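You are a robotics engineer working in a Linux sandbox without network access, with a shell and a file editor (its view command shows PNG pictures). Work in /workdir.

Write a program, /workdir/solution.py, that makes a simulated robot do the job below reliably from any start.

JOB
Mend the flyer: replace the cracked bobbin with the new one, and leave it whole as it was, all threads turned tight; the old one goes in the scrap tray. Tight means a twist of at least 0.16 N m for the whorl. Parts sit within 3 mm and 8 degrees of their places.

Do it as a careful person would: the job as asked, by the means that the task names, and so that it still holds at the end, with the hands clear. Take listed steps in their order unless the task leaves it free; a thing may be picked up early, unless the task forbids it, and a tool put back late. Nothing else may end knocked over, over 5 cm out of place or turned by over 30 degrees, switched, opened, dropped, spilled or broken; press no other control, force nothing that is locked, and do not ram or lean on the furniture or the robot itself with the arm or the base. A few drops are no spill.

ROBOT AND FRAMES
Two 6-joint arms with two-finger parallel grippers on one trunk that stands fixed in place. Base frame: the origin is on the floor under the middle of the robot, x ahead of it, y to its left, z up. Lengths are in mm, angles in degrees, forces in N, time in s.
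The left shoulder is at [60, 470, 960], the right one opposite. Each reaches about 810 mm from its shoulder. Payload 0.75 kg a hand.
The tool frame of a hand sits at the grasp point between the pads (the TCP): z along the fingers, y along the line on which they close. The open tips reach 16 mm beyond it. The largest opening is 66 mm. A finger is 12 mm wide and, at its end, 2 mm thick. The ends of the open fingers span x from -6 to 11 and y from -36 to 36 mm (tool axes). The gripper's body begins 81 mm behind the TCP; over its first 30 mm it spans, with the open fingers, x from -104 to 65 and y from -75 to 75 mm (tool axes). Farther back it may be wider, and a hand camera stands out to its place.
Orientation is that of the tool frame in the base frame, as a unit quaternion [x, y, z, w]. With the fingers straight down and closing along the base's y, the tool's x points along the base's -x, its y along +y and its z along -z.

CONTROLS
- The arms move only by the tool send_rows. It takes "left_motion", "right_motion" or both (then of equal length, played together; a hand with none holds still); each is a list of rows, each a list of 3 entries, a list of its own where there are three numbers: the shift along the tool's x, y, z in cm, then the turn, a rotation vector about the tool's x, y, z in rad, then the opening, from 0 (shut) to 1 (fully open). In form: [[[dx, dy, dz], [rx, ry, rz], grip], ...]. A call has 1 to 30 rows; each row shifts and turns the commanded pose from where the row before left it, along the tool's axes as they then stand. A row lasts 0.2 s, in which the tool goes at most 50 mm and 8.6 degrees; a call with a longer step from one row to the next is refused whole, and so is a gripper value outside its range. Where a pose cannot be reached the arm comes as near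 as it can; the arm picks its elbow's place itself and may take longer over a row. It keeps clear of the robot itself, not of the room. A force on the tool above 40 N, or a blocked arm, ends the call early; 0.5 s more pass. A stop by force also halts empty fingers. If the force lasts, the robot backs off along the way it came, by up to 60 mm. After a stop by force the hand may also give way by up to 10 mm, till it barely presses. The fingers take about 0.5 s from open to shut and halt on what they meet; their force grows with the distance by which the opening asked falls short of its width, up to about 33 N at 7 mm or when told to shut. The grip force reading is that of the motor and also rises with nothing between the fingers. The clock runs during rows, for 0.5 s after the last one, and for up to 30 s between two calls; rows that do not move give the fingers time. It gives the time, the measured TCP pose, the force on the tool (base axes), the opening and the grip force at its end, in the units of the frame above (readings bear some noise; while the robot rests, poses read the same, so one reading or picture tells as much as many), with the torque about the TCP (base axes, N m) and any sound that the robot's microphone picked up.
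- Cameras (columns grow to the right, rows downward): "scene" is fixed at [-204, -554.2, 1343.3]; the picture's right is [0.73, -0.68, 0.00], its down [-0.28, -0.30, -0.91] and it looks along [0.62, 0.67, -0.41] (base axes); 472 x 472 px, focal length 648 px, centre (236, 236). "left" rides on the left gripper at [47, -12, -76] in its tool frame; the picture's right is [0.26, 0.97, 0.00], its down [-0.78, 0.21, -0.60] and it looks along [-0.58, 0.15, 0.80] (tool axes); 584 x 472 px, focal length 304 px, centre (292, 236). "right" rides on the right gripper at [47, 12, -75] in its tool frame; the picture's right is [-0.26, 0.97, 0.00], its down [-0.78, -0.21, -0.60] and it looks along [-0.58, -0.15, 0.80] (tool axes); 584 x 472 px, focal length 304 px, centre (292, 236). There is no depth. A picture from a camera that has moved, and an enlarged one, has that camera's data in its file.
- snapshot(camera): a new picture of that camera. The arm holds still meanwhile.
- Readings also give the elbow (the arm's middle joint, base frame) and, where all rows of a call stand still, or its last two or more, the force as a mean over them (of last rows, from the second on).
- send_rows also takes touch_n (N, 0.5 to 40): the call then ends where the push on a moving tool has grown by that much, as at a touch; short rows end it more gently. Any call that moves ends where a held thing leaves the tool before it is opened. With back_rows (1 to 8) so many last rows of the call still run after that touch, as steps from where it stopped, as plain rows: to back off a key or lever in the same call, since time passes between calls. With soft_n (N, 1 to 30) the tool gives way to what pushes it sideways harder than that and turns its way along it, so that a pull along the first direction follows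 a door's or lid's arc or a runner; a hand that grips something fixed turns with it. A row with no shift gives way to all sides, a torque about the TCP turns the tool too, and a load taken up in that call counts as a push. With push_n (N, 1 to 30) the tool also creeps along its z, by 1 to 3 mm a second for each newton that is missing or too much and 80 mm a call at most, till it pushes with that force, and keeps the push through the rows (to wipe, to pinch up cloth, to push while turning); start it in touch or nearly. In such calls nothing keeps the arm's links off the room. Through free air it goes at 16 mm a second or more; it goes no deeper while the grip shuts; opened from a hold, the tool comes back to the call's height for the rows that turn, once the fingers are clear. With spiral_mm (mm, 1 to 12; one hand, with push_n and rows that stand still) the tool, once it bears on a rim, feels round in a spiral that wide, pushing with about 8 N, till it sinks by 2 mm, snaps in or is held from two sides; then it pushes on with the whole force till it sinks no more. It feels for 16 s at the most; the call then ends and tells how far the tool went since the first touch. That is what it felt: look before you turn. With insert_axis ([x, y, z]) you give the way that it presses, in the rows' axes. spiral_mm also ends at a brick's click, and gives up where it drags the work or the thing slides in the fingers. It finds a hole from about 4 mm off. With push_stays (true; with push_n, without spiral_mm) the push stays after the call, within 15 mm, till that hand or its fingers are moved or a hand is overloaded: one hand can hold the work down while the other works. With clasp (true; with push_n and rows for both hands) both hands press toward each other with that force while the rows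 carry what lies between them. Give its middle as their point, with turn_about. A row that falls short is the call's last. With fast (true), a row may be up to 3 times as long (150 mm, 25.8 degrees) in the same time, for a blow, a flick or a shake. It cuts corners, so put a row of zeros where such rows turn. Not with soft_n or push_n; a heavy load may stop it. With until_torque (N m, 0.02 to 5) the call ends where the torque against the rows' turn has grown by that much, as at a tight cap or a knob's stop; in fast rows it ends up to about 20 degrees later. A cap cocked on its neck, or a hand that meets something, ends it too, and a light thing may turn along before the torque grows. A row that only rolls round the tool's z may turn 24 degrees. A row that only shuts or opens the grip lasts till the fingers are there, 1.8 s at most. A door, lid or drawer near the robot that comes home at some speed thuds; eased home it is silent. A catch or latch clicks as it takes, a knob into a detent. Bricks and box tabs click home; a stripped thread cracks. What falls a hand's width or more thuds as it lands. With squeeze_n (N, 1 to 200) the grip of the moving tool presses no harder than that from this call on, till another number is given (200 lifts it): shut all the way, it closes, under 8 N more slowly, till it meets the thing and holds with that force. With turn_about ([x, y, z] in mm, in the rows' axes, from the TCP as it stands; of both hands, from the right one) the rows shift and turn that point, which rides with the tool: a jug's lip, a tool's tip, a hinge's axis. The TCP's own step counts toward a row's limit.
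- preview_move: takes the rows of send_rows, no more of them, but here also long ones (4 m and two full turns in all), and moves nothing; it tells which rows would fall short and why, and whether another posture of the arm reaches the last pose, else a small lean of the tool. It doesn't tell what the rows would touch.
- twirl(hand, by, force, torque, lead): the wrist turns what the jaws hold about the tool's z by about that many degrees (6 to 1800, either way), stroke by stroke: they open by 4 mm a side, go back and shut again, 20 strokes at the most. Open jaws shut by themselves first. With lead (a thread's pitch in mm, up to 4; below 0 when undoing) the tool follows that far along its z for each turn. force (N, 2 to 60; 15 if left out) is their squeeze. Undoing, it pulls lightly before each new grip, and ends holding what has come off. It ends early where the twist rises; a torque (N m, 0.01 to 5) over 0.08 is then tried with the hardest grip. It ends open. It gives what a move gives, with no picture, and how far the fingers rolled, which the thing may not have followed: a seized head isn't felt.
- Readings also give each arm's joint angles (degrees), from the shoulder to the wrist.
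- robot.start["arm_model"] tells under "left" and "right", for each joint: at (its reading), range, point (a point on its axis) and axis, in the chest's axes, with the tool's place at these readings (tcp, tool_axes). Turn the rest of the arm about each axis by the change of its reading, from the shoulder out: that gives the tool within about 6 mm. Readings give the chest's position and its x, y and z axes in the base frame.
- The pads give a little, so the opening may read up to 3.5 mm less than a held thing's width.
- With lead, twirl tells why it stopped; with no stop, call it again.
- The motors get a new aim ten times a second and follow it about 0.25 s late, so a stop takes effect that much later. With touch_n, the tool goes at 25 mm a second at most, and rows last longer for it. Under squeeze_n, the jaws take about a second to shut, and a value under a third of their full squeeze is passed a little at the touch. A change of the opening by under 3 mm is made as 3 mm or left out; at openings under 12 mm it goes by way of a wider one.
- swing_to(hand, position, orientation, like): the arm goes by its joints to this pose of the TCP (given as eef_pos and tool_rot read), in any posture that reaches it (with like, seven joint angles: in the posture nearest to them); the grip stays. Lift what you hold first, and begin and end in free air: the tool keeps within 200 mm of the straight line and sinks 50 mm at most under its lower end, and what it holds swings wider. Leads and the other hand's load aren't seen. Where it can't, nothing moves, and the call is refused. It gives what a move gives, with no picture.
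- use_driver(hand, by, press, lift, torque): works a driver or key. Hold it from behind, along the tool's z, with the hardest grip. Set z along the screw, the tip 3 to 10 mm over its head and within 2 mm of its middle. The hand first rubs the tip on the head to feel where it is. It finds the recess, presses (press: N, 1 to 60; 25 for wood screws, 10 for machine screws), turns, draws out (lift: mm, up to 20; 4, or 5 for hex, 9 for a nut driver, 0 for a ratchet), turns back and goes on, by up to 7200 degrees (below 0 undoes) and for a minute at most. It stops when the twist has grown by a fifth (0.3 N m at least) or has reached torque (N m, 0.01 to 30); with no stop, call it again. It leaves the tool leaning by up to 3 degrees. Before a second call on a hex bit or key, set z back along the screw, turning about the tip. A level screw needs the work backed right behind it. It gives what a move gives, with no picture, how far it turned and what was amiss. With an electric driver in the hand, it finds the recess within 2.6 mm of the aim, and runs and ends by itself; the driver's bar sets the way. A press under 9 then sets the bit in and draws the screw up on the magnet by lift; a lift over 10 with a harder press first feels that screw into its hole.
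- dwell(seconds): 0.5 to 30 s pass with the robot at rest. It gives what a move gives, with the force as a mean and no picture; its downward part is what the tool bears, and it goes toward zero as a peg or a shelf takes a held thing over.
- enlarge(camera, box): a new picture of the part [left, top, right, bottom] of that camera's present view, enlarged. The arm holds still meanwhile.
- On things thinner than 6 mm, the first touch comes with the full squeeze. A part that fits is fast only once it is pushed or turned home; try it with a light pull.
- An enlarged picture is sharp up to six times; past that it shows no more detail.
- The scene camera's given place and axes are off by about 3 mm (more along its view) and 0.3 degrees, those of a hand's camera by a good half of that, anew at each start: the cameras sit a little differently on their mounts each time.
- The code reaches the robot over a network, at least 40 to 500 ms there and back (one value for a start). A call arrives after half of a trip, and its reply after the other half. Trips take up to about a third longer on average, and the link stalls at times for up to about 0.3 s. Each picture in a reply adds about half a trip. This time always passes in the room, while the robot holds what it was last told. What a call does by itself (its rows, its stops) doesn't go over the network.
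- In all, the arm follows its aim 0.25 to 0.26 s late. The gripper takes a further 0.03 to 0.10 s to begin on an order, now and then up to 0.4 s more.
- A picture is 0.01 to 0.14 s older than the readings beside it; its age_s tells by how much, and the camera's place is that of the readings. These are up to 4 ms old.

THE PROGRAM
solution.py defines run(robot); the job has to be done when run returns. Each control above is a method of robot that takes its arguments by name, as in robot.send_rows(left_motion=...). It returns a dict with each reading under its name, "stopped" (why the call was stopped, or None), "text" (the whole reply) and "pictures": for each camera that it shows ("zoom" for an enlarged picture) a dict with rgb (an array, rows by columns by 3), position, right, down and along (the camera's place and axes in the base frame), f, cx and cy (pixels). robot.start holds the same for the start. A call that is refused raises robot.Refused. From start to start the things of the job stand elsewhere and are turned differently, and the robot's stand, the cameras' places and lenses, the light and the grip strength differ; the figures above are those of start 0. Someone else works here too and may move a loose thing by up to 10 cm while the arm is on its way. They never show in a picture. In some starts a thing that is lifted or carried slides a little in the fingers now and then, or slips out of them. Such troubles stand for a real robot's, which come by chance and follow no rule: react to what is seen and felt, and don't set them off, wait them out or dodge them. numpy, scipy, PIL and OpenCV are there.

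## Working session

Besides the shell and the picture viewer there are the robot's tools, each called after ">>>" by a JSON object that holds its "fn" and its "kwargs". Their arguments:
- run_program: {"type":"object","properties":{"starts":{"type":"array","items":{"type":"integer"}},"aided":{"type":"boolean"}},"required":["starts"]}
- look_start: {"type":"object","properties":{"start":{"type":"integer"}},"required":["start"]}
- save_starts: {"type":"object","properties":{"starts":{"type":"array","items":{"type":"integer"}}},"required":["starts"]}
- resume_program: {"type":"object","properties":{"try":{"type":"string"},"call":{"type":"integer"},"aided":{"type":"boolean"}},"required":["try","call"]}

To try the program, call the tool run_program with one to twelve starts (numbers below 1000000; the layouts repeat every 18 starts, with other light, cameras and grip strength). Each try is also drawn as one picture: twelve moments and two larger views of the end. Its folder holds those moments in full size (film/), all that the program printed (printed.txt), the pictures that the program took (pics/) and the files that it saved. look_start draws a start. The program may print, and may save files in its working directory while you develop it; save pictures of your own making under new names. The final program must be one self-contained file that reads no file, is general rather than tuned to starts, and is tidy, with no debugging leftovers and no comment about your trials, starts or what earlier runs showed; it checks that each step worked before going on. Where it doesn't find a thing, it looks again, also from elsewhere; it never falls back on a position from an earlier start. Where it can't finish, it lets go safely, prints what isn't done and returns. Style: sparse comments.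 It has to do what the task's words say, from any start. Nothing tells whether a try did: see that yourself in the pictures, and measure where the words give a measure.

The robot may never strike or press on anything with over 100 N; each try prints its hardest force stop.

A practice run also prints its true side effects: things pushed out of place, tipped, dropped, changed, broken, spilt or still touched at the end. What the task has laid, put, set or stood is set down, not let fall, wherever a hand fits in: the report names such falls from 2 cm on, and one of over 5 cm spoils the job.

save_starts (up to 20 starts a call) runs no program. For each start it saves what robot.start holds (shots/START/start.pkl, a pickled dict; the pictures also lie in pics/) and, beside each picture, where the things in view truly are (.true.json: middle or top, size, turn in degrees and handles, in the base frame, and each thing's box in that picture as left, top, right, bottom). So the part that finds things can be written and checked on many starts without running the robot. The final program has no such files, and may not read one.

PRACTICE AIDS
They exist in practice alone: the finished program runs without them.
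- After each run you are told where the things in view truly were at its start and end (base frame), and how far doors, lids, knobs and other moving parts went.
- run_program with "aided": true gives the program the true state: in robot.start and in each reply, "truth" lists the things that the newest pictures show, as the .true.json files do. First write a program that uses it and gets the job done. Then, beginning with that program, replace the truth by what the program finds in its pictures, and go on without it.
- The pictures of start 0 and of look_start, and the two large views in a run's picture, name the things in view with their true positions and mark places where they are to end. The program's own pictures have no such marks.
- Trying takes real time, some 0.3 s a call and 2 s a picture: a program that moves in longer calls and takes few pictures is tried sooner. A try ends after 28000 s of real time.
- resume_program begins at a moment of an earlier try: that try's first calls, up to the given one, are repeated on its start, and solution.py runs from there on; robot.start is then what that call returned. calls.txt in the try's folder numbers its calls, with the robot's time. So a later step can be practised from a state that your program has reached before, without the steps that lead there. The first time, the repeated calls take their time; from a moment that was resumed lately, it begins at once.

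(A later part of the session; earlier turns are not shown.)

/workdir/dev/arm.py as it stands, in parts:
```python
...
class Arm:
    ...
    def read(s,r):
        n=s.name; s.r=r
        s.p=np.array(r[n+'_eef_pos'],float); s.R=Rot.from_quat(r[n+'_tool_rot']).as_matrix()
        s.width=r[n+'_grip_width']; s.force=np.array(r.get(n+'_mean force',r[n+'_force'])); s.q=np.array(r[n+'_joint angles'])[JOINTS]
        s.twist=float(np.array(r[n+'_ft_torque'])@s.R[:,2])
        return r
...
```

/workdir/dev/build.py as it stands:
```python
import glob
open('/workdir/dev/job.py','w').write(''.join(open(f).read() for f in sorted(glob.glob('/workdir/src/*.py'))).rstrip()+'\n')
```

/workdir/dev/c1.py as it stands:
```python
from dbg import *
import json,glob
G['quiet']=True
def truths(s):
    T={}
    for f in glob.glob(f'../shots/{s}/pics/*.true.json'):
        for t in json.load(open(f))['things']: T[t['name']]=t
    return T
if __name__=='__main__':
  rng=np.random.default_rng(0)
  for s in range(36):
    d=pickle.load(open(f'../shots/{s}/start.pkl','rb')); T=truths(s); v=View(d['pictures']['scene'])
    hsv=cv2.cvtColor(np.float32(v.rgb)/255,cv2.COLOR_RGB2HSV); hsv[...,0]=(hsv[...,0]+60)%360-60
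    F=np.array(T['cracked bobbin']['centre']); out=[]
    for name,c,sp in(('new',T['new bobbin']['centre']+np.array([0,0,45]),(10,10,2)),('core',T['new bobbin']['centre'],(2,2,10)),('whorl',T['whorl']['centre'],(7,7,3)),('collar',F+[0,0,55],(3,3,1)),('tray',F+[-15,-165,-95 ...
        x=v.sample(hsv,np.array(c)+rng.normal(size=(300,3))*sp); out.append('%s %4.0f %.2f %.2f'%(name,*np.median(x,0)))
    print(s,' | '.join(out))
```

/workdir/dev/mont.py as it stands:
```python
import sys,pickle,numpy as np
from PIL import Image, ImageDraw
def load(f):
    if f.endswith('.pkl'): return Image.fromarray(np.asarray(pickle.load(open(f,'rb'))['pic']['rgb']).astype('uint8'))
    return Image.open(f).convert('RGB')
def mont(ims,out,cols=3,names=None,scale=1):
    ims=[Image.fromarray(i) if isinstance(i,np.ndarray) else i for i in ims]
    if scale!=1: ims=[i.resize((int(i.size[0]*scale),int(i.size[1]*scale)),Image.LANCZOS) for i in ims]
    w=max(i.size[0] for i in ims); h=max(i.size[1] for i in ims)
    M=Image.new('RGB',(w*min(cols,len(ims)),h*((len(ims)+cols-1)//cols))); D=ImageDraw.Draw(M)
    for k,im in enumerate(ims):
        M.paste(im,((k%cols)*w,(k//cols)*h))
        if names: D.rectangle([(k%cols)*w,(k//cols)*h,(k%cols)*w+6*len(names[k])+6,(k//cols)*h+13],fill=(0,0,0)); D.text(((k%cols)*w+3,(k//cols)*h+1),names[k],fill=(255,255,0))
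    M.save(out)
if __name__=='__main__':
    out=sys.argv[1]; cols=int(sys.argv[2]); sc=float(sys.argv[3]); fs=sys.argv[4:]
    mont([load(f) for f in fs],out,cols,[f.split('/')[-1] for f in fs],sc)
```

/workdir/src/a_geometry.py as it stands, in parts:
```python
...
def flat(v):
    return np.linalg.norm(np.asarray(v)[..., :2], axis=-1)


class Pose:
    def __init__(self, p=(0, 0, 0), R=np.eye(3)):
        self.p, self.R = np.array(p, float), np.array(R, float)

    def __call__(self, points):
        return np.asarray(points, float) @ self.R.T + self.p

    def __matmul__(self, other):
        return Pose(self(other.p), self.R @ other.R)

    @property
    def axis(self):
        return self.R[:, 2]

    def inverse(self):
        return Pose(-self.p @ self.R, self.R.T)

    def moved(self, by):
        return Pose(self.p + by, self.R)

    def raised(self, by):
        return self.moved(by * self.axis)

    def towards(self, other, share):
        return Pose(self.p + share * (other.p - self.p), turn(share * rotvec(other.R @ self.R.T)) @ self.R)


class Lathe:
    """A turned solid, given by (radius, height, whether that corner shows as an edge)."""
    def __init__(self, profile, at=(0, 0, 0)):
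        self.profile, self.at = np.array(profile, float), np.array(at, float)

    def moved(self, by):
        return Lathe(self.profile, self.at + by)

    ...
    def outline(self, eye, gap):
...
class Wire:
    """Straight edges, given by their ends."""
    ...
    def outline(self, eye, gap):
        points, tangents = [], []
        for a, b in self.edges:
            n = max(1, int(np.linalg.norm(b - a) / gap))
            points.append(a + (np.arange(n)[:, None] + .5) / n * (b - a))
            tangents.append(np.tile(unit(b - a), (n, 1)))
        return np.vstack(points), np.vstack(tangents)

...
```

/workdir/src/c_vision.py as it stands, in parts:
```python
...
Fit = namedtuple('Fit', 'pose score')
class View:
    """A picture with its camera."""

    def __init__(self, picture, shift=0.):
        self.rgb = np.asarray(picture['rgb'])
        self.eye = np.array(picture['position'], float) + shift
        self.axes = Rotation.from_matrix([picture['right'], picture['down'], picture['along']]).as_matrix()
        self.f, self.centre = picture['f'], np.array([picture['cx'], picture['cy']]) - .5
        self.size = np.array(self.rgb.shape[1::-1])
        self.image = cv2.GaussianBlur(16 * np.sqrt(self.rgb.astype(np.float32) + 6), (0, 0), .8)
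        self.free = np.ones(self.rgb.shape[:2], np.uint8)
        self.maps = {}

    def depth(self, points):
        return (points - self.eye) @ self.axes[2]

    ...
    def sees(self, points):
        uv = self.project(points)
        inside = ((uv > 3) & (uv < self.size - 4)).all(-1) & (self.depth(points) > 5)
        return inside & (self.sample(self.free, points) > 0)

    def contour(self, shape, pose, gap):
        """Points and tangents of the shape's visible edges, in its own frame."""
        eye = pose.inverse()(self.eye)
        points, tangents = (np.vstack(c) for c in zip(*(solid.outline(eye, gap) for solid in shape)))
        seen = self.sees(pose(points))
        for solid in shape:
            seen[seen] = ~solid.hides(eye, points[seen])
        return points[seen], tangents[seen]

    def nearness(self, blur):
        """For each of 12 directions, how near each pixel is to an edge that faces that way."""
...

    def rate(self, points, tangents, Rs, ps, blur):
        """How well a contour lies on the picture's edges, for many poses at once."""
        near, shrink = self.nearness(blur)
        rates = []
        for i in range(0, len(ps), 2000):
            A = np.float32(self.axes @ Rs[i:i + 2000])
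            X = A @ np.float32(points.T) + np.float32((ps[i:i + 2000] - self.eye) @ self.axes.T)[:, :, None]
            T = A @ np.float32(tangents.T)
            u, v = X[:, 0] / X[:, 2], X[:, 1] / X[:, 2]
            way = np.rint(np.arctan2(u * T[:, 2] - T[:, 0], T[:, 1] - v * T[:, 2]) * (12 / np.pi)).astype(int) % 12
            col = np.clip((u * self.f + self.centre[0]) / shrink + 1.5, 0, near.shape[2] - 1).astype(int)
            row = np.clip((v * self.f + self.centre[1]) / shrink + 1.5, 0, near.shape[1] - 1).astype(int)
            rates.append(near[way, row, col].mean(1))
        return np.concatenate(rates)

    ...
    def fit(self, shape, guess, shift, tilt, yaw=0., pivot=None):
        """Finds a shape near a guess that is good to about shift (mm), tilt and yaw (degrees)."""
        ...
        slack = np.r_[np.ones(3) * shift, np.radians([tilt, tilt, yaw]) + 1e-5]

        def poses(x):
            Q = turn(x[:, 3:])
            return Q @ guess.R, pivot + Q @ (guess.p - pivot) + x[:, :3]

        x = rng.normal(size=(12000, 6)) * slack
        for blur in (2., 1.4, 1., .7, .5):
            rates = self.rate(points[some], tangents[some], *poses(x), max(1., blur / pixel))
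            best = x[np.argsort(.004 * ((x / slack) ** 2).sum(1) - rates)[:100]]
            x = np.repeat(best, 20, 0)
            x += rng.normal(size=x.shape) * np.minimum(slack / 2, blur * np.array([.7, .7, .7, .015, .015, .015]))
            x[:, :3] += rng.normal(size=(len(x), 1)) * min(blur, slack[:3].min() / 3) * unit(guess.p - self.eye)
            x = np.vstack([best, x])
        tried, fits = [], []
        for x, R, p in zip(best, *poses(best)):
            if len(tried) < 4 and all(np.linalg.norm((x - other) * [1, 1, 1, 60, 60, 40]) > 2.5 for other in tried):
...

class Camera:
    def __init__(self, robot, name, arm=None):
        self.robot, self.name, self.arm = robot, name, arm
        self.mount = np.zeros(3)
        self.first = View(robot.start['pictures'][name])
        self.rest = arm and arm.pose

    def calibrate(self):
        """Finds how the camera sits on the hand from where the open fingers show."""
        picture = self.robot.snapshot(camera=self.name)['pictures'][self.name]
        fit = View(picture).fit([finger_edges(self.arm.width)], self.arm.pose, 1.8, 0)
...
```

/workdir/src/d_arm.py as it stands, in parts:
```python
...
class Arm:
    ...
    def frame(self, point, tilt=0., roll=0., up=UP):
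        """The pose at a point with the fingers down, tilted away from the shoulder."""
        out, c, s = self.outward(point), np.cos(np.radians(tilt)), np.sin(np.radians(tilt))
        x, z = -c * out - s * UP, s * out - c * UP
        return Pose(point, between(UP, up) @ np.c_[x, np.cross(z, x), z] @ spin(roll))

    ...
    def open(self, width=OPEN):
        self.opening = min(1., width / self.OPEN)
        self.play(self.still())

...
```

View /workdir/pics/m.png

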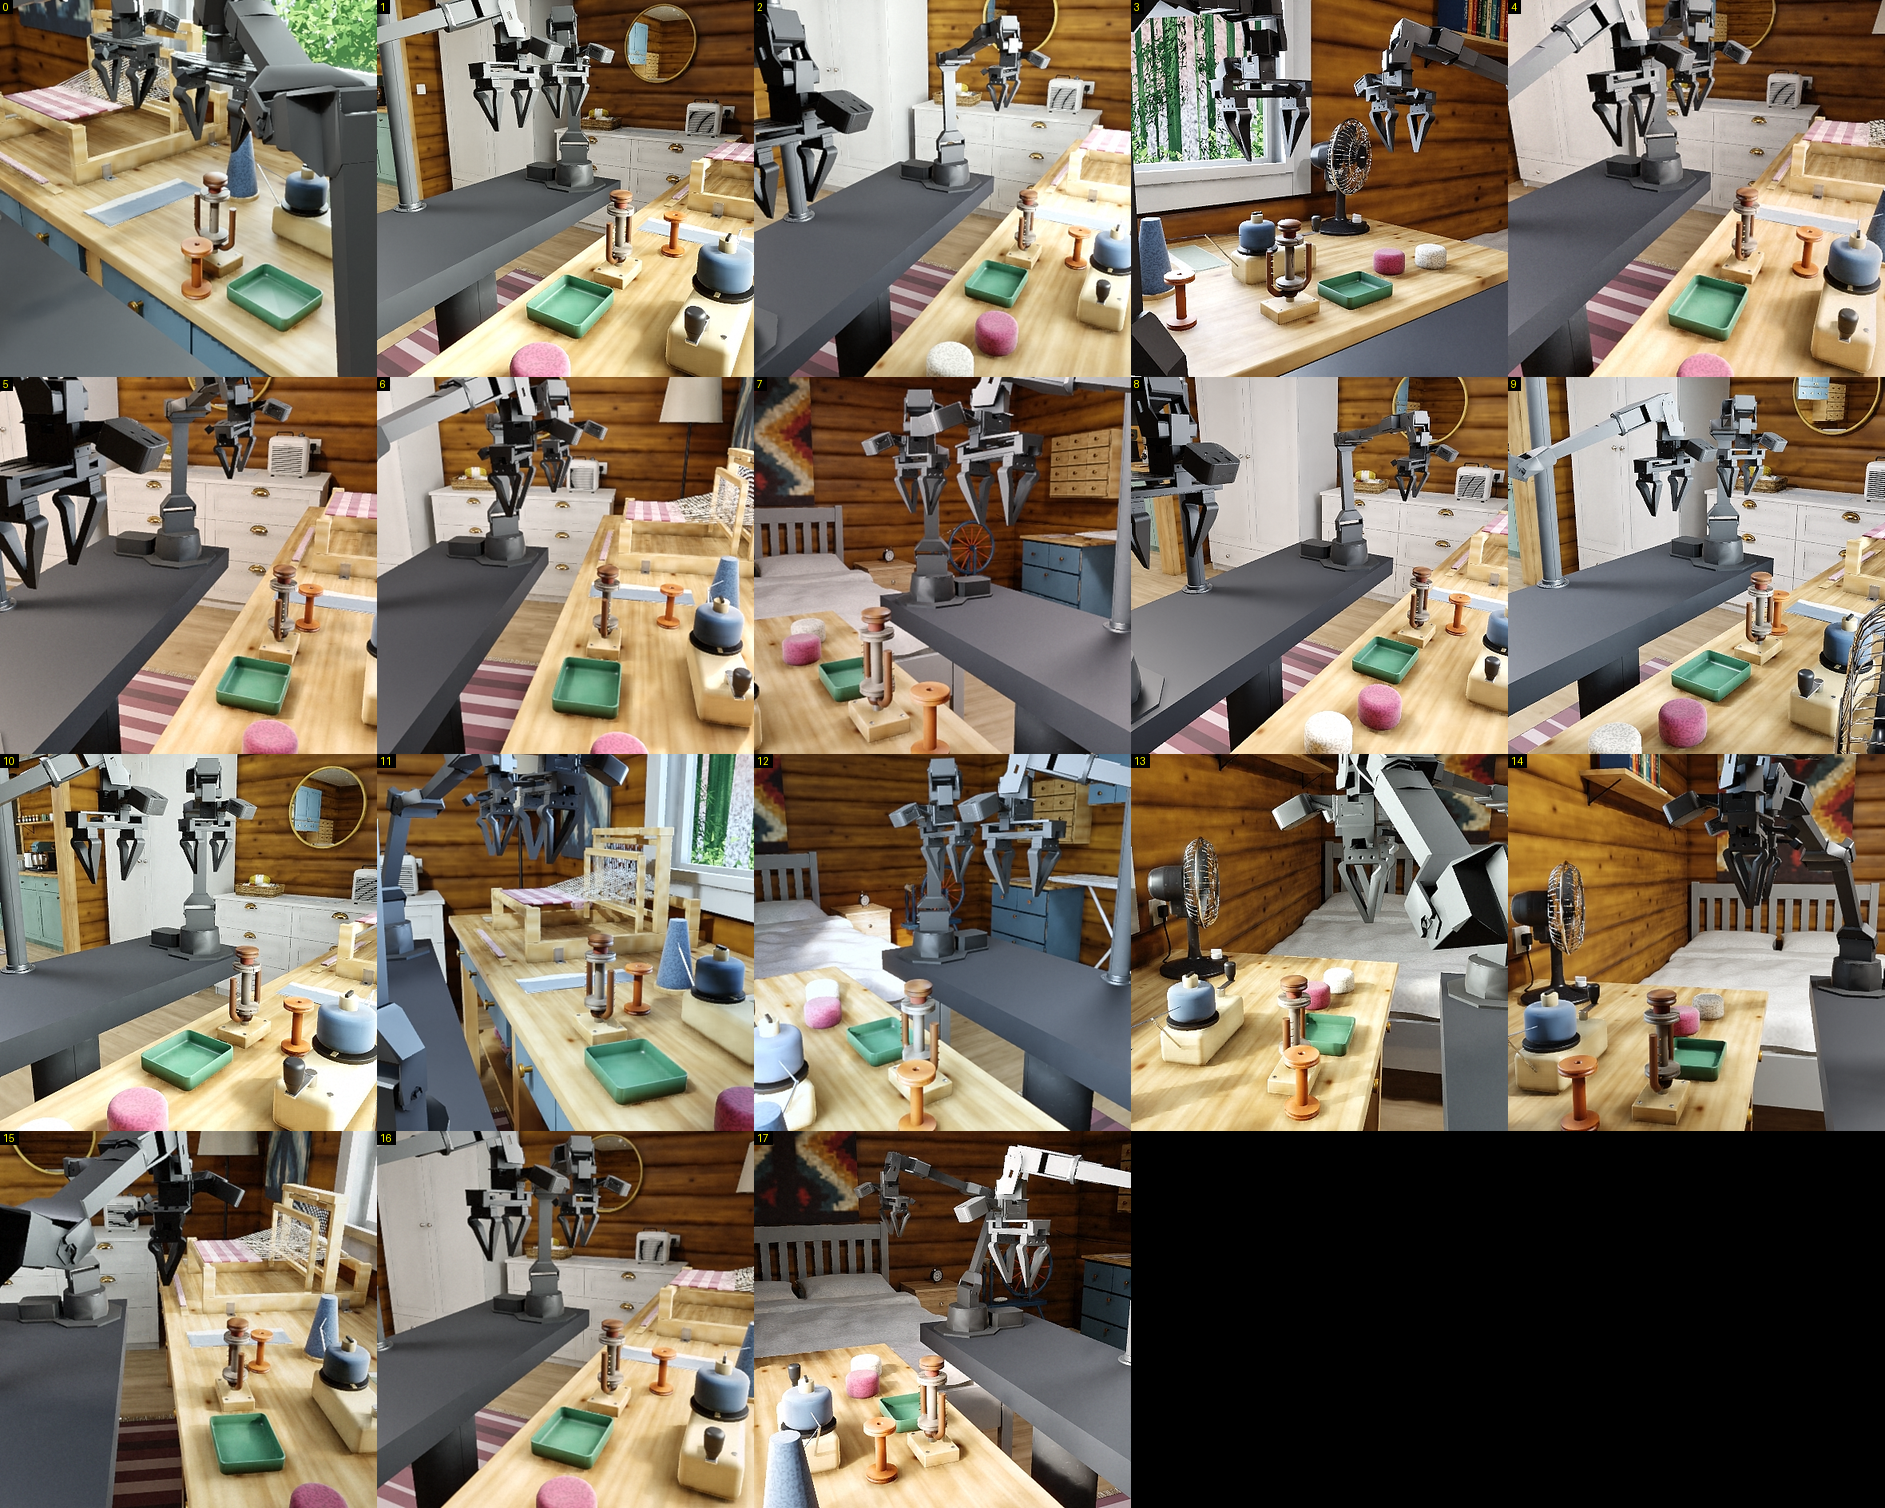

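```bash
cd /workdir/dev; python3 - <<'E'
from c1 import *
from mont import mont
d=pickle.load(open(f'../shots/0/start.pkl','rb'))
print(d['arm_model']['left'])
for s in range(0,36,3):
    d=pickle.load(open(f'../shots/{s}/start.pkl','rb')); print(s,d['left_eef_pos'],d['right_eef_pos'],d['left_joint angles'],d['right_joint angles'])
ims=[pickle.load(open(f'../shots/{s}/start.pkl','rb'))['pictures'][c]['rgb'] for s in (0,11,4) for c in('left','right')]
ims+=[cv2.imread(f'../runs/014_start3/{n}.jpg')[...,::-1] for n in('b0','a2','a4')]
mont([np.asarray(i).astype('uint8') for i in ims],'../pics/m.png',3,None,.8)
E
```

```text
{'at': [50.12, 8.94, 0.0, 66.49, 0.01, 105.31, 50.03], 'range': [[-175.0, 175.0], [-104.0, 70.0], [0.0, 0.0], [2.0, 178.0], [-175.0, 175.0], [-105.0, 126.0], [-175.0, 175.0]], 'point': [[60.0, 470.0, -48.0], [60.0, 470.0, 0.0], [60.0, 470.0, 0.0], [127.6, 389.1, 287.1], [251.7, 240.5, 337.4], [313.8, 166.3, 362.6], [312.9, 167.3, 257.8]], 'axis': [[0.0, 0.0, -1.0], [0.7674, 0.6412, 0.0], [0.0, 0.0, 0.0], [0.7674, 0.6412, 0.0], [-0.6206, 0.7427, -0.2516], [0.7674, 0.6412, -0.0001], [0.0084, -0.0098, 0.9999]], 'slides': [False, False, False, False, False, False, False], 'tcp': [312.2, 168.2, 162.8], 'tool_axes': [[-1.0, 0.0008, 0.0076], [0.0008, 1.0, 0.0098], [-0.0076, 0.0098, -0.9999]]}
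0 [312.2, 168.4, 1122.8] [274.9, -93.4, 1121.9] [50.1, 8.9, 0.0, 66.5, 0.0, 105.3, 50.0] [60.3, 18.6, 0.0, 52.7, 0.0, 109.4, 60.1]
3 [291.4, 202.2, 1123.3] [277.8, -85.9, 1122.4] [49.2, 0.8, 0.0, 77.0, 0.0, 102.9, 49.2] [60.5, 20.6, 0.0, 49.4, 0.0, 110.6, 60.5]
6 [294.8, 197.5, 1123.3] [280.3, -75.4, 1122.1] [49.2, 1.8, 0.0, 75.7, 0.0, 103.1, 49.2] [60.8, 23.9, 0.0, 44.2, 0.1, 112.6, 60.7]
9 [297.5, 193.5, 1123.1] [279.6, -78.6, 1122.9] [49.4, 2.8, 0.0, 74.5, -0.1, 103.4, 49.3] [60.7, 22.9, 0.0, 45.7, 0.0, 111.9, 60.5]
12 [266.0, 116.1, 1122.8] [268.3, -110.5, 1122.7] [59.8, 12.6, 0.0, 61.4, 0.0, 106.7, 59.7] [59.9, 14.0, 0.0, 59.5, 0.1, 107.2, 59.7]
15 [304.1, 182.1, 1123.2] [278.7, -82.3, 1121.9] [49.7, 5.5, 0.0, 71.0, 0.1, 104.1, 49.6] [60.6, 21.8, 0.0, 47.6, 0.0, 111.3, 60.5]
18 [308.3, 174.6, 1122.9] [275.0, -92.1, 1121.8] [50.0, 7.2, 0.0, 68.8, 0.0, 104.6, 49.8] [60.3, 18.9, 0.0, 52.2, 0.0, 109.7, 60.3]
21 [307.5, 176.5, 1122.6] [286.3, -49.1, 1122.0] [49.8, 6.9, 0.0, 69.4, 0.0, 104.6, 49.8] [61.7, 34.9, 0.0, 25.1, 0.0, 120.7, 61.7]
24 [300.6, 188.0, 1152.9] [272.3, -99.5, 1122.2] [49.5, 6.0, 0.0, 64.4, 0.1, 110.3, 49.5] [60.1, 16.9, 0.0, 55.2, 0.1, 108.6, 60.0]
27 [308.5, 175.7, 1122.8] [283.2, -63.8, 1122.4] [49.9, 7.1, 0.0, 69.0, -0.1, 104.6, 49.9] [61.2, 27.8, 0.0, 37.6, 0.0, 115.2, 61.1]
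30 [296.4, 194.7, 1123.6] [267.7, -112.2, 1122.7] [49.4, 2.4, 0.0, 74.9, 0.0, 103.3, 49.3] [59.8, 13.6, 0.0, 60.0, 0.1, 107.1, 59.7]
33 [307.4, 176.4, 1123.4] [279.6, -79.2, 1122.0] [49.8, 6.8, 0.0, 69.3, 0.1, 104.5, 49.8] [60.6, 22.8, 0.0, 46.0, 0.1, 111.9, 60.5]
```

View /workdir/pics/m.png

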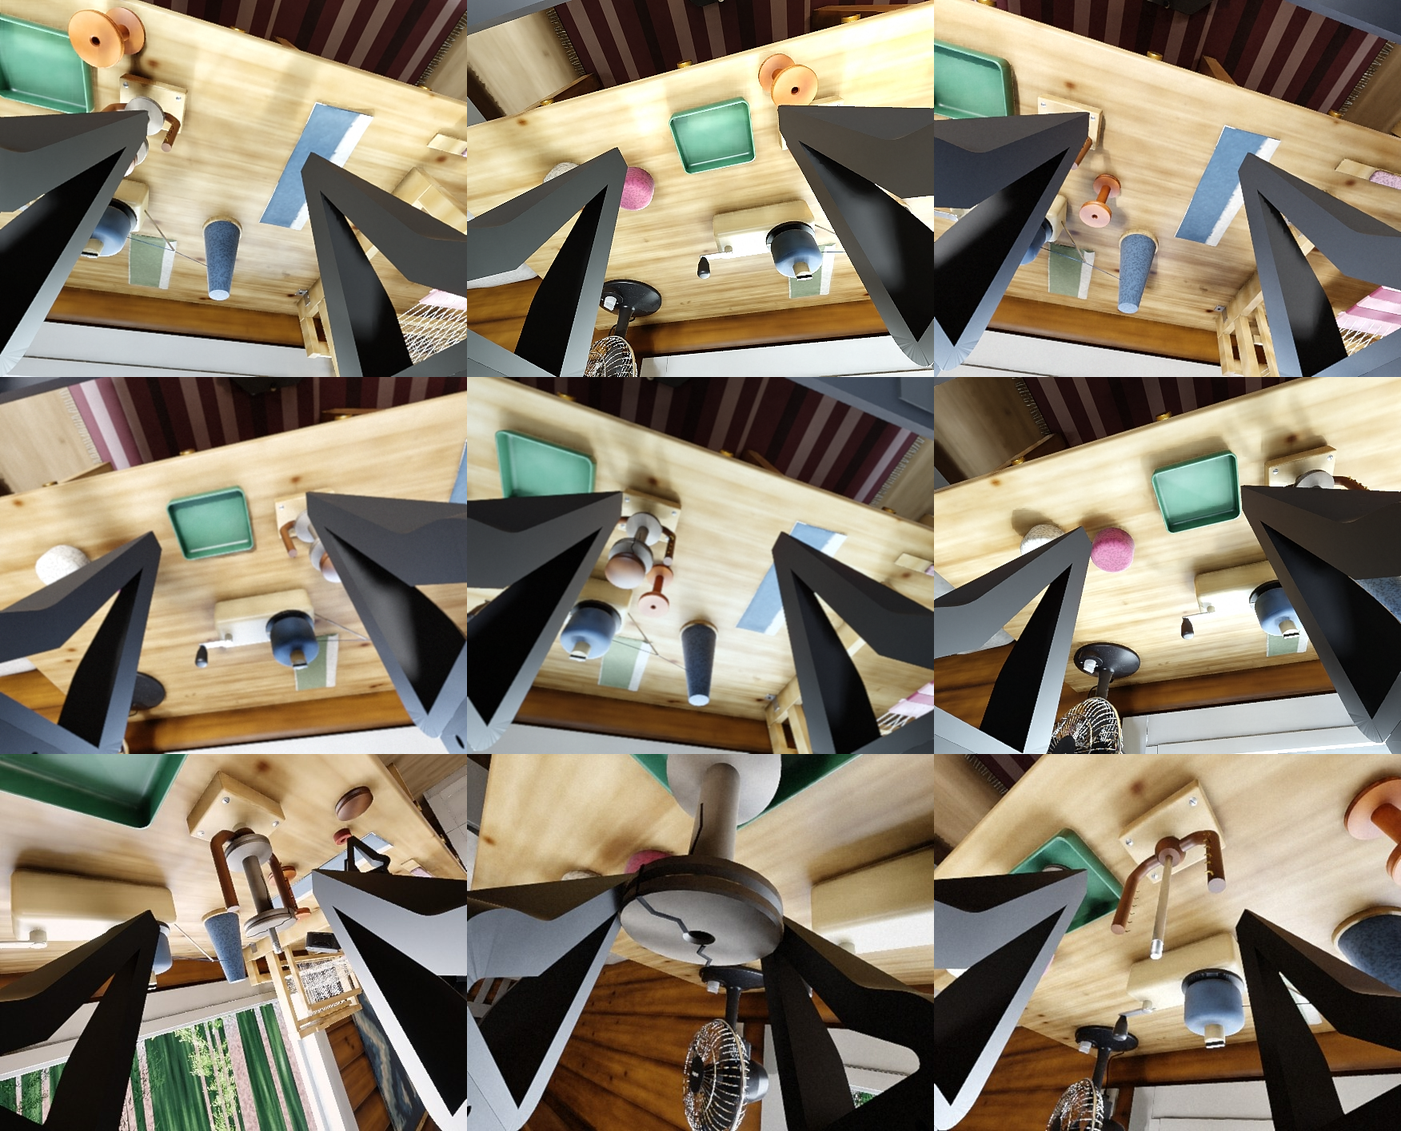

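>>> {"fn": "look_start", "kwargs": {"start": 1}}

```text
clock: 0.0
left_eef_pos: [258.1, 133.1, 1123.2]
left_tool_rot: [0.001, 1.0, 0.004, -0.003]
left_force: [0.4, 0.1, 0.1]
left_ft_torque: [0.0, 0.03, 0.0]
left_grip_width: 66.0
left_grip_force: 0.0
left_joint angles: [59.6, 8.3, 0.0, 67.3, 0.0, 105.0, 59.4]
left_elbow: [111.9, 382.0, 1248.1]
right_eef_pos: [273.1, -98.7, 1121.9]
right_tool_rot: [0.0, 1.0, -0.006, -0.004]
right_force: [-0.4, 0.0, -0.5]
right_ft_torque: [-0.02, 0.0, 0.01]
right_grip_width: 66.0
right_grip_force: 0.0
right_joint angles: [60.1, 17.2, 0.0, 54.8, 0.0, 108.8, 60.1]
right_elbow: [131.9, -344.0, 1229.1]
chest position: [0.1, -0.1, 960.0]
chest axes: [[1.0, 0.0, 0.0], [0.0, 1.0, 0.0], [0.0, 0.0, 1.0]]
pictures: runs/016_start1/pics/000_scene.png, runs/016_start1/pics/000_right.png, runs/016_start1/pics/000_left.png
```

View /workdir/runs/016_start1/pics/000_scene.png

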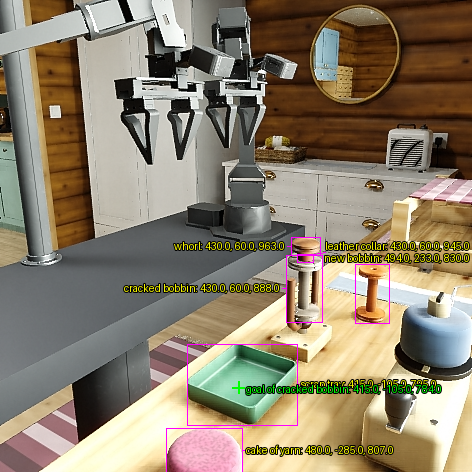

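```bash
cd /workdir; cat > src/b_shapes.py <<'E'
# ---------------------------------------------------------------- shapes (mm)

def mirrored(half, height):
    return Lathe(half + [(r, height - z, edge) for r, z, edge in half[::-1]] + [(*half[0][:2], 0)])


BOBBIN = mirrored([(4.2, 1.5, 1), (5.65, 0, 1), (26.95, 0, 1), (27.95, 1, 1), (27.95, 4, 1), (26.2, 6, 1),
                   (27.95, 8, 1), (27.95, 11, 1), (9.4, 14, 1)], 100)
COLLAR = mirrored([(4.33, 1.55, 1), (5.75, 0, 1), (12, 0, 1), (13, 1, 1)], 14)
WHORL = Lathe([(0, 0, 0), (19, 0, 1), (23, 2.4, 1), (23, 5.4, 1), (20.3, 7.9, 1), (23, 10.4, 1), (23, 14.4, 1),
               (18.4, 18, 0), (0, 20, 0)])

# The flyer's frame has its origin where the bobbin sits, and its two arms along y.
BLOCK, SPINDLE = 58., 127.
FLYER = ([Lathe([(4, 0, 1), (4, SPINDLE - 1, 0), (3, SPINDLE, 1), (0, SPINDLE, 0)]),
          Lathe([(0, -23, 0), (13.3, -23, 0), (16.4, -11, 1), (11, 0, 1), (0, 0, 0)])]
         + [Lathe([(0, 14, 0), (6.37, 14, 0), (6.37, 80, 1), (0, 80, 0)], (0, y, 0)) for y in (-47, 47)]
         + [Lathe([(3.4, 0, 1), (0, .5, 0)], (x, y, -32.4)) for x in (-24.5, 24.5) for y in (-40, 40)])
TRAY_FLOOR, TRAY_RIM = 4., 30.
TIP, PAD = 16., 2.5


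def finger_edges(width):
    edges = []
    for side in (-1, 1):
        inner, outer = (-1.1, side * width / 2, 15.4), (8.4, side * width / 2, 15.4)
        edges += [(inner, outer), (inner, (-21.2, side * (width / 2 + 5.5), -40)),
                  ((8.4, side * (width / 2 + 3), 15.4), (15.6, side * (width / 2 + 18.3), -20))]
    return Wire(edges)


def finger_hull(width, side):
    return np.array([(x, side * (width / 2 + y), z) for z, xs, thick in ((16.5, (-2, 9), 3), (-60, (-26, 23), 40))
                     for x in xs for y in (0, thick)])


E
python3 - <<'E'
import re
p='/workdir/src/c_vision.py'; s=open(p).read()
s=s.replace('''    def __init__(self, picture, shift=0.):
        self.rgb = np.asarray(picture['rgb'])
        self.eye = np.array(picture['position'], float) + shift
        self.axes = Rotation.from_matrix([picture['right'], picture['down'], picture['along']]).as_matrix()
''','''    def __init__(self, picture, correction=Pose()):
        self.rgb = np.asarray(picture['rgb'], np.uint8)
        self.eye = correction(picture['position'])
        self.axes = Rotation.from_matrix([picture[k] for k in ('right', 'down', 'along')]).as_matrix() @ correction.R.T
''')
s=s.replace('''    def contour(self, shape, pose, gap):
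        """Points and tangents of the shape's visible edges, in its own frame."""
        eye = pose.inverse()(self.eye)
        points, tangents = (np.vstack(c) for c in zip(*(solid.outline(eye, gap) for solid in shape)))
        seen = self.sees(pose(points))
''','''    def contour(self, shape, pose, gap, whole=False):
        """Points and tangents of the shape's visible edges, in its own frame."""
        eye = pose.inverse()(self.eye)
        points, tangents = (np.vstack(c) for c in zip(*(solid.outline(eye, gap) for solid in shape)))
        seen = self.sees(pose(points)) | whole
''')
s=s.replace('''    def rate(self, points, tangents, Rs, ps, blur):
        """How well a contour lies on the picture's edges, for many poses at once."""
        near, shrink = self.nearness(blur)
''','''    def rate(self, points, tangents, Rs, ps, near, shrink):
        """How well a contour lies on the picture's edges, for many poses at once."""
''')
s=s.replace("rates = self.rate(points[some], tangents[some], *poses(x), max(1., blur / pixel))","rates = self.rate(points[some], tangents[some], *poses(x), *self.nearness(max(1., blur / pixel)))")
s=s.replace('''

class Camera:''','''
    def scan(self, shape, rests, middle, reach):
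        """The likeliest poses of a shape within reach of a point, given how it may rest on that level."""
        rng, maps, found = np.random.default_rng(0), self.nearness(1.5), []
        cells = grid(middle, reach, 80)
        for cell in cells[self.sees(cells) | (len(cells) < 30) & (self.depth(cells) > 50)]:
            pixel = self.pixel(cell)
            places = grid(cell, 40, max(1., 1.5 * pixel))
            for rest in rests:
                points, tangents = self.contour(shape, rest.moved(cell), 1.5 * pixel, True)
                some = rng.permutation(len(points))[:150]
                rates = self.rate(points[some], tangents[some], rest.R + np.zeros((len(places), 1, 1)), places + rest.p,
                                  *maps)
                found.append(Fit(rest.moved(places[rates.argmax()]), rates.max()))
        return sorted(found, key=lambda fit: -fit.score)


class Camera:''')
open(p,'w').write(s)
p='/workdir/src/a_geometry.py'; s=open(p).read()
s=s.replace('''

class Pose:''','''

def grid(middle, reach, step):
    """Points on a level about the middle."""
    x, y = (np.arange(-round(r / step), round(r / step) + 1) * step for r in reach * np.ones(2))
    return middle + np.stack(np.meshgrid(x, y, 0., indexing='ij'), -1).reshape(-1, 3)


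class Pose:''',1)
open(p,'w').write(s)
E
python3 dev/build.py; cd dev; cat > s1.py <<'E'
from c1 import *
import time
STACK=[BOBBIN,COLLAR.moved([0,0,100]),WHORL.moved([0,0,114.5])]
for s in range(36):
    d=pickle.load(open(f'../shots/{s}/start.pkl','rb')); T=truths(s); v=View(d['pictures']['scene'])
    t=time.time()
    F=np.array(T['cracked bobbin']['centre'])-[0,0,50]; N=np.array(T['new bobbin']['centre'])-[0,0,50]
    fs=v.scan(STACK+FLYER[:2],[Pose([0,0,58])],np.array([480,0,780.]),np.array([200,480]))
    ns=v.scan([BOBBIN],[Pose()],np.array([480,0,780.]),np.array([200,480]))
    print(s,'%.1f'%(time.time()-t),' '.join('%.2f/%3.0f'%(f.score,flat(f.pose.p-F)) for f in fs[:4]),' | ',' '.join('%.2f/%3.0f'%(f.score,flat(f.pose.p-N)) for f in ns[:5]))
E
python3 s1.py
```

```text
0 1.2 0.38/ 13 0.36/ 11 0.25/186 0.25/289  |  0.48/  8 0.28/217 0.28/218 0.25/314 0.22/271
1 1.1 0.33/ 12 0.28/276 0.24/ 17 0.23/371  |  0.44/ 12 0.23/120 0.23/111 0.23/205 0.22/158
2 1.0 0.32/  1 0.21/168 0.19/150 0.19/416  |  0.54/  1 0.28/ 13 0.27/266 0.26/ 75 0.26/189
3 1.1 0.48/ 11 0.42/ 10 0.22/220 0.21/ 38  |  0.44/  6 0.43/ 13 0.28/297 0.27/296 0.25/358
4 1.0 0.32/  3 0.23/141 0.22/209 0.21/208  |  0.54/  1 0.53/  6 0.30/243 0.29/374 0.29/241
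5 0.9 0.40/ 10 0.39/ 10 0.27/417 0.21/ 52  |  0.54/ 10 0.25/ 35 0.25/193 0.25/197 0.25/ 65
6 1.0 0.37/  5 0.24/ 19 0.22/139 0.22/350  |  0.51/ 10 0.36/  3 0.25/138 0.24/152 0.23/159
7 0.8 0.36/ 13 0.26/ 19 0.21/480 0.17/ 12  |  0.32/  7 0.22/328 0.21/462 0.18/501 0.18/300
8 0.9 0.33/ 16 0.22/ 16 0.19/106 0.19/190  |  0.51/ 10 0.32/ 30 0.28/119 0.27/204 0.25/192
9 1.1 0.42/ 11 0.32/ 21 0.29/ 23 0.28/ 21  |  0.35/  3 0.31/141 0.28/187 0.28/ 52 0.27/ 53
10 0.9 0.32/ 22 0.23/ 50 0.22/343 0.21/121  |  0.45/ 11 0.28/252 0.26/162 0.26/182 0.26/289
11 1.2 0.36/ 18 0.31/ 18 0.25/576 0.22/346  |  0.49/ 14 0.26/136 0.25/485 0.23/555 0.22/346
12 0.9 0.31/ 15 0.23/ 48 0.23/ 38 0.17/254  |  0.23/436 0.21/222 0.21/293 0.21/151 0.20/372
13 0.8 0.36/  7 0.20/ 72 0.20/231 0.18/319  |  0.48/  7 0.25/356 0.23/275 0.23/510 0.22/266
14 0.9 0.42/  1 0.22/207 0.21/141 0.21/101  |  0.46/  3 0.26/484 0.23/384 0.22/232 0.20/390
15 0.8 0.39/  6 0.25/ 61 0.19/288 0.19/116  |  0.39/  7 0.33/ 19 0.32/  4 0.30/ 33 0.26/210
16 0.9 0.31/ 13 0.20/382 0.20/190 0.19/234  |  0.50/ 10 0.26/  4 0.24/155 0.24/176 0.24/265
17 1.0 0.37/ 17 0.23/104 0.19/385 0.19/228  |  0.47/ 11 0.35/  4 0.28/467 0.25/291 0.24/196
18 0.9 0.39/  7 0.22/179 0.22/242 0.21/138  |  0.50/  7 0.32/213 0.31/215 0.29/214 0.28/209
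19 0.9 0.33/ 23 0.20/104 0.20/291 0.20/377  |  0.43/ 19 0.26/181 0.26/105 0.24/189 0.24/106
20 0.8 0.42/  6 0.36/ 11 0.27/ 93 0.25/ 43  |  0.40/ 11 0.28/ 96 0.24/182 0.24/370 0.23/647
21 1.0 0.36/ 30 0.34/ 41 0.26/233 0.25/244  |  0.36/ 25 0.29/269 0.26/302 0.25/708 0.24/317
22 0.8 0.29/ 11 0.26/146 0.21/146 0.21/240  |  0.45/ 11 0.27/188 0.26/350 0.24/271 0.22/  7
23 1.0 0.40/ 14 0.36/  9 0.21/308 0.19/252  |  0.52/ 10 0.29/224 0.28/260 0.23/323 0.23/200
24 1.0 0.40/  6 0.22/129 0.21/ 20 0.21/302  |  0.45/  7 0.45/  3 0.28/157 0.28/ 93 0.24/121
25 0.9 0.38/  8 0.20/212 0.19/ 60 0.19/325  |  0.45/  3 0.31/ 18 0.29/306 0.26/ 46 0.25/167
26 0.8 0.41/  9 0.24/191 0.24/ 99 0.21/315  |  0.48/  9 0.26/110 0.24/305 0.23/272 0.22/295
27 1.0 0.41/  7 0.21/ 70 0.21/245 0.19/ 20  |  0.50/  6 0.34/ 14 0.30/264 0.27/250 0.27/583
28 0.9 0.33/  9 0.22/307 0.21/297 0.21/287  |  0.45/  5 0.28/193 0.26/178 0.24/205 0.21/161
29 1.0 0.31/ 15 0.30/ 21 0.22/568 0.21/599  |  0.47/  8 0.27/365 0.26/534 0.25/113 0.23/198
30 1.0 0.36/ 18 0.22/268 0.22/398 0.21/383  |  0.50/ 20 0.29/178 0.28/185 0.28/191 0.27/333
31 1.1 0.38/ 10 0.29/ 16 0.21/332 0.21/337  |  0.44/  7 0.32/ 96 0.25/293 0.23/129 0.22/301
32 0.9 0.44/ 11 0.42/ 17 0.26/201 0.25/ 95  |  0.56/ 12 0.33/ 97 0.29/729 0.27/160 0.26/157
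33 0.9 0.35/ 20 0.22/238 0.22/262 0.21/ 50  |  0.51/ 20 0.50/ 17 0.49/ 15 0.49/ 14 0.28/318
34 1.1 0.27/  9 0.21/ 17 0.21/189 0.20/438  |  0.44/ 14 0.32/  5 0.27/200 0.26/186 0.23/200
35 1.1 0.34/  5 0.23/156 0.23/141 0.22/525  |  0.43/  3 0.40/  6 0.30/204 0.27/211 0.26/238
```

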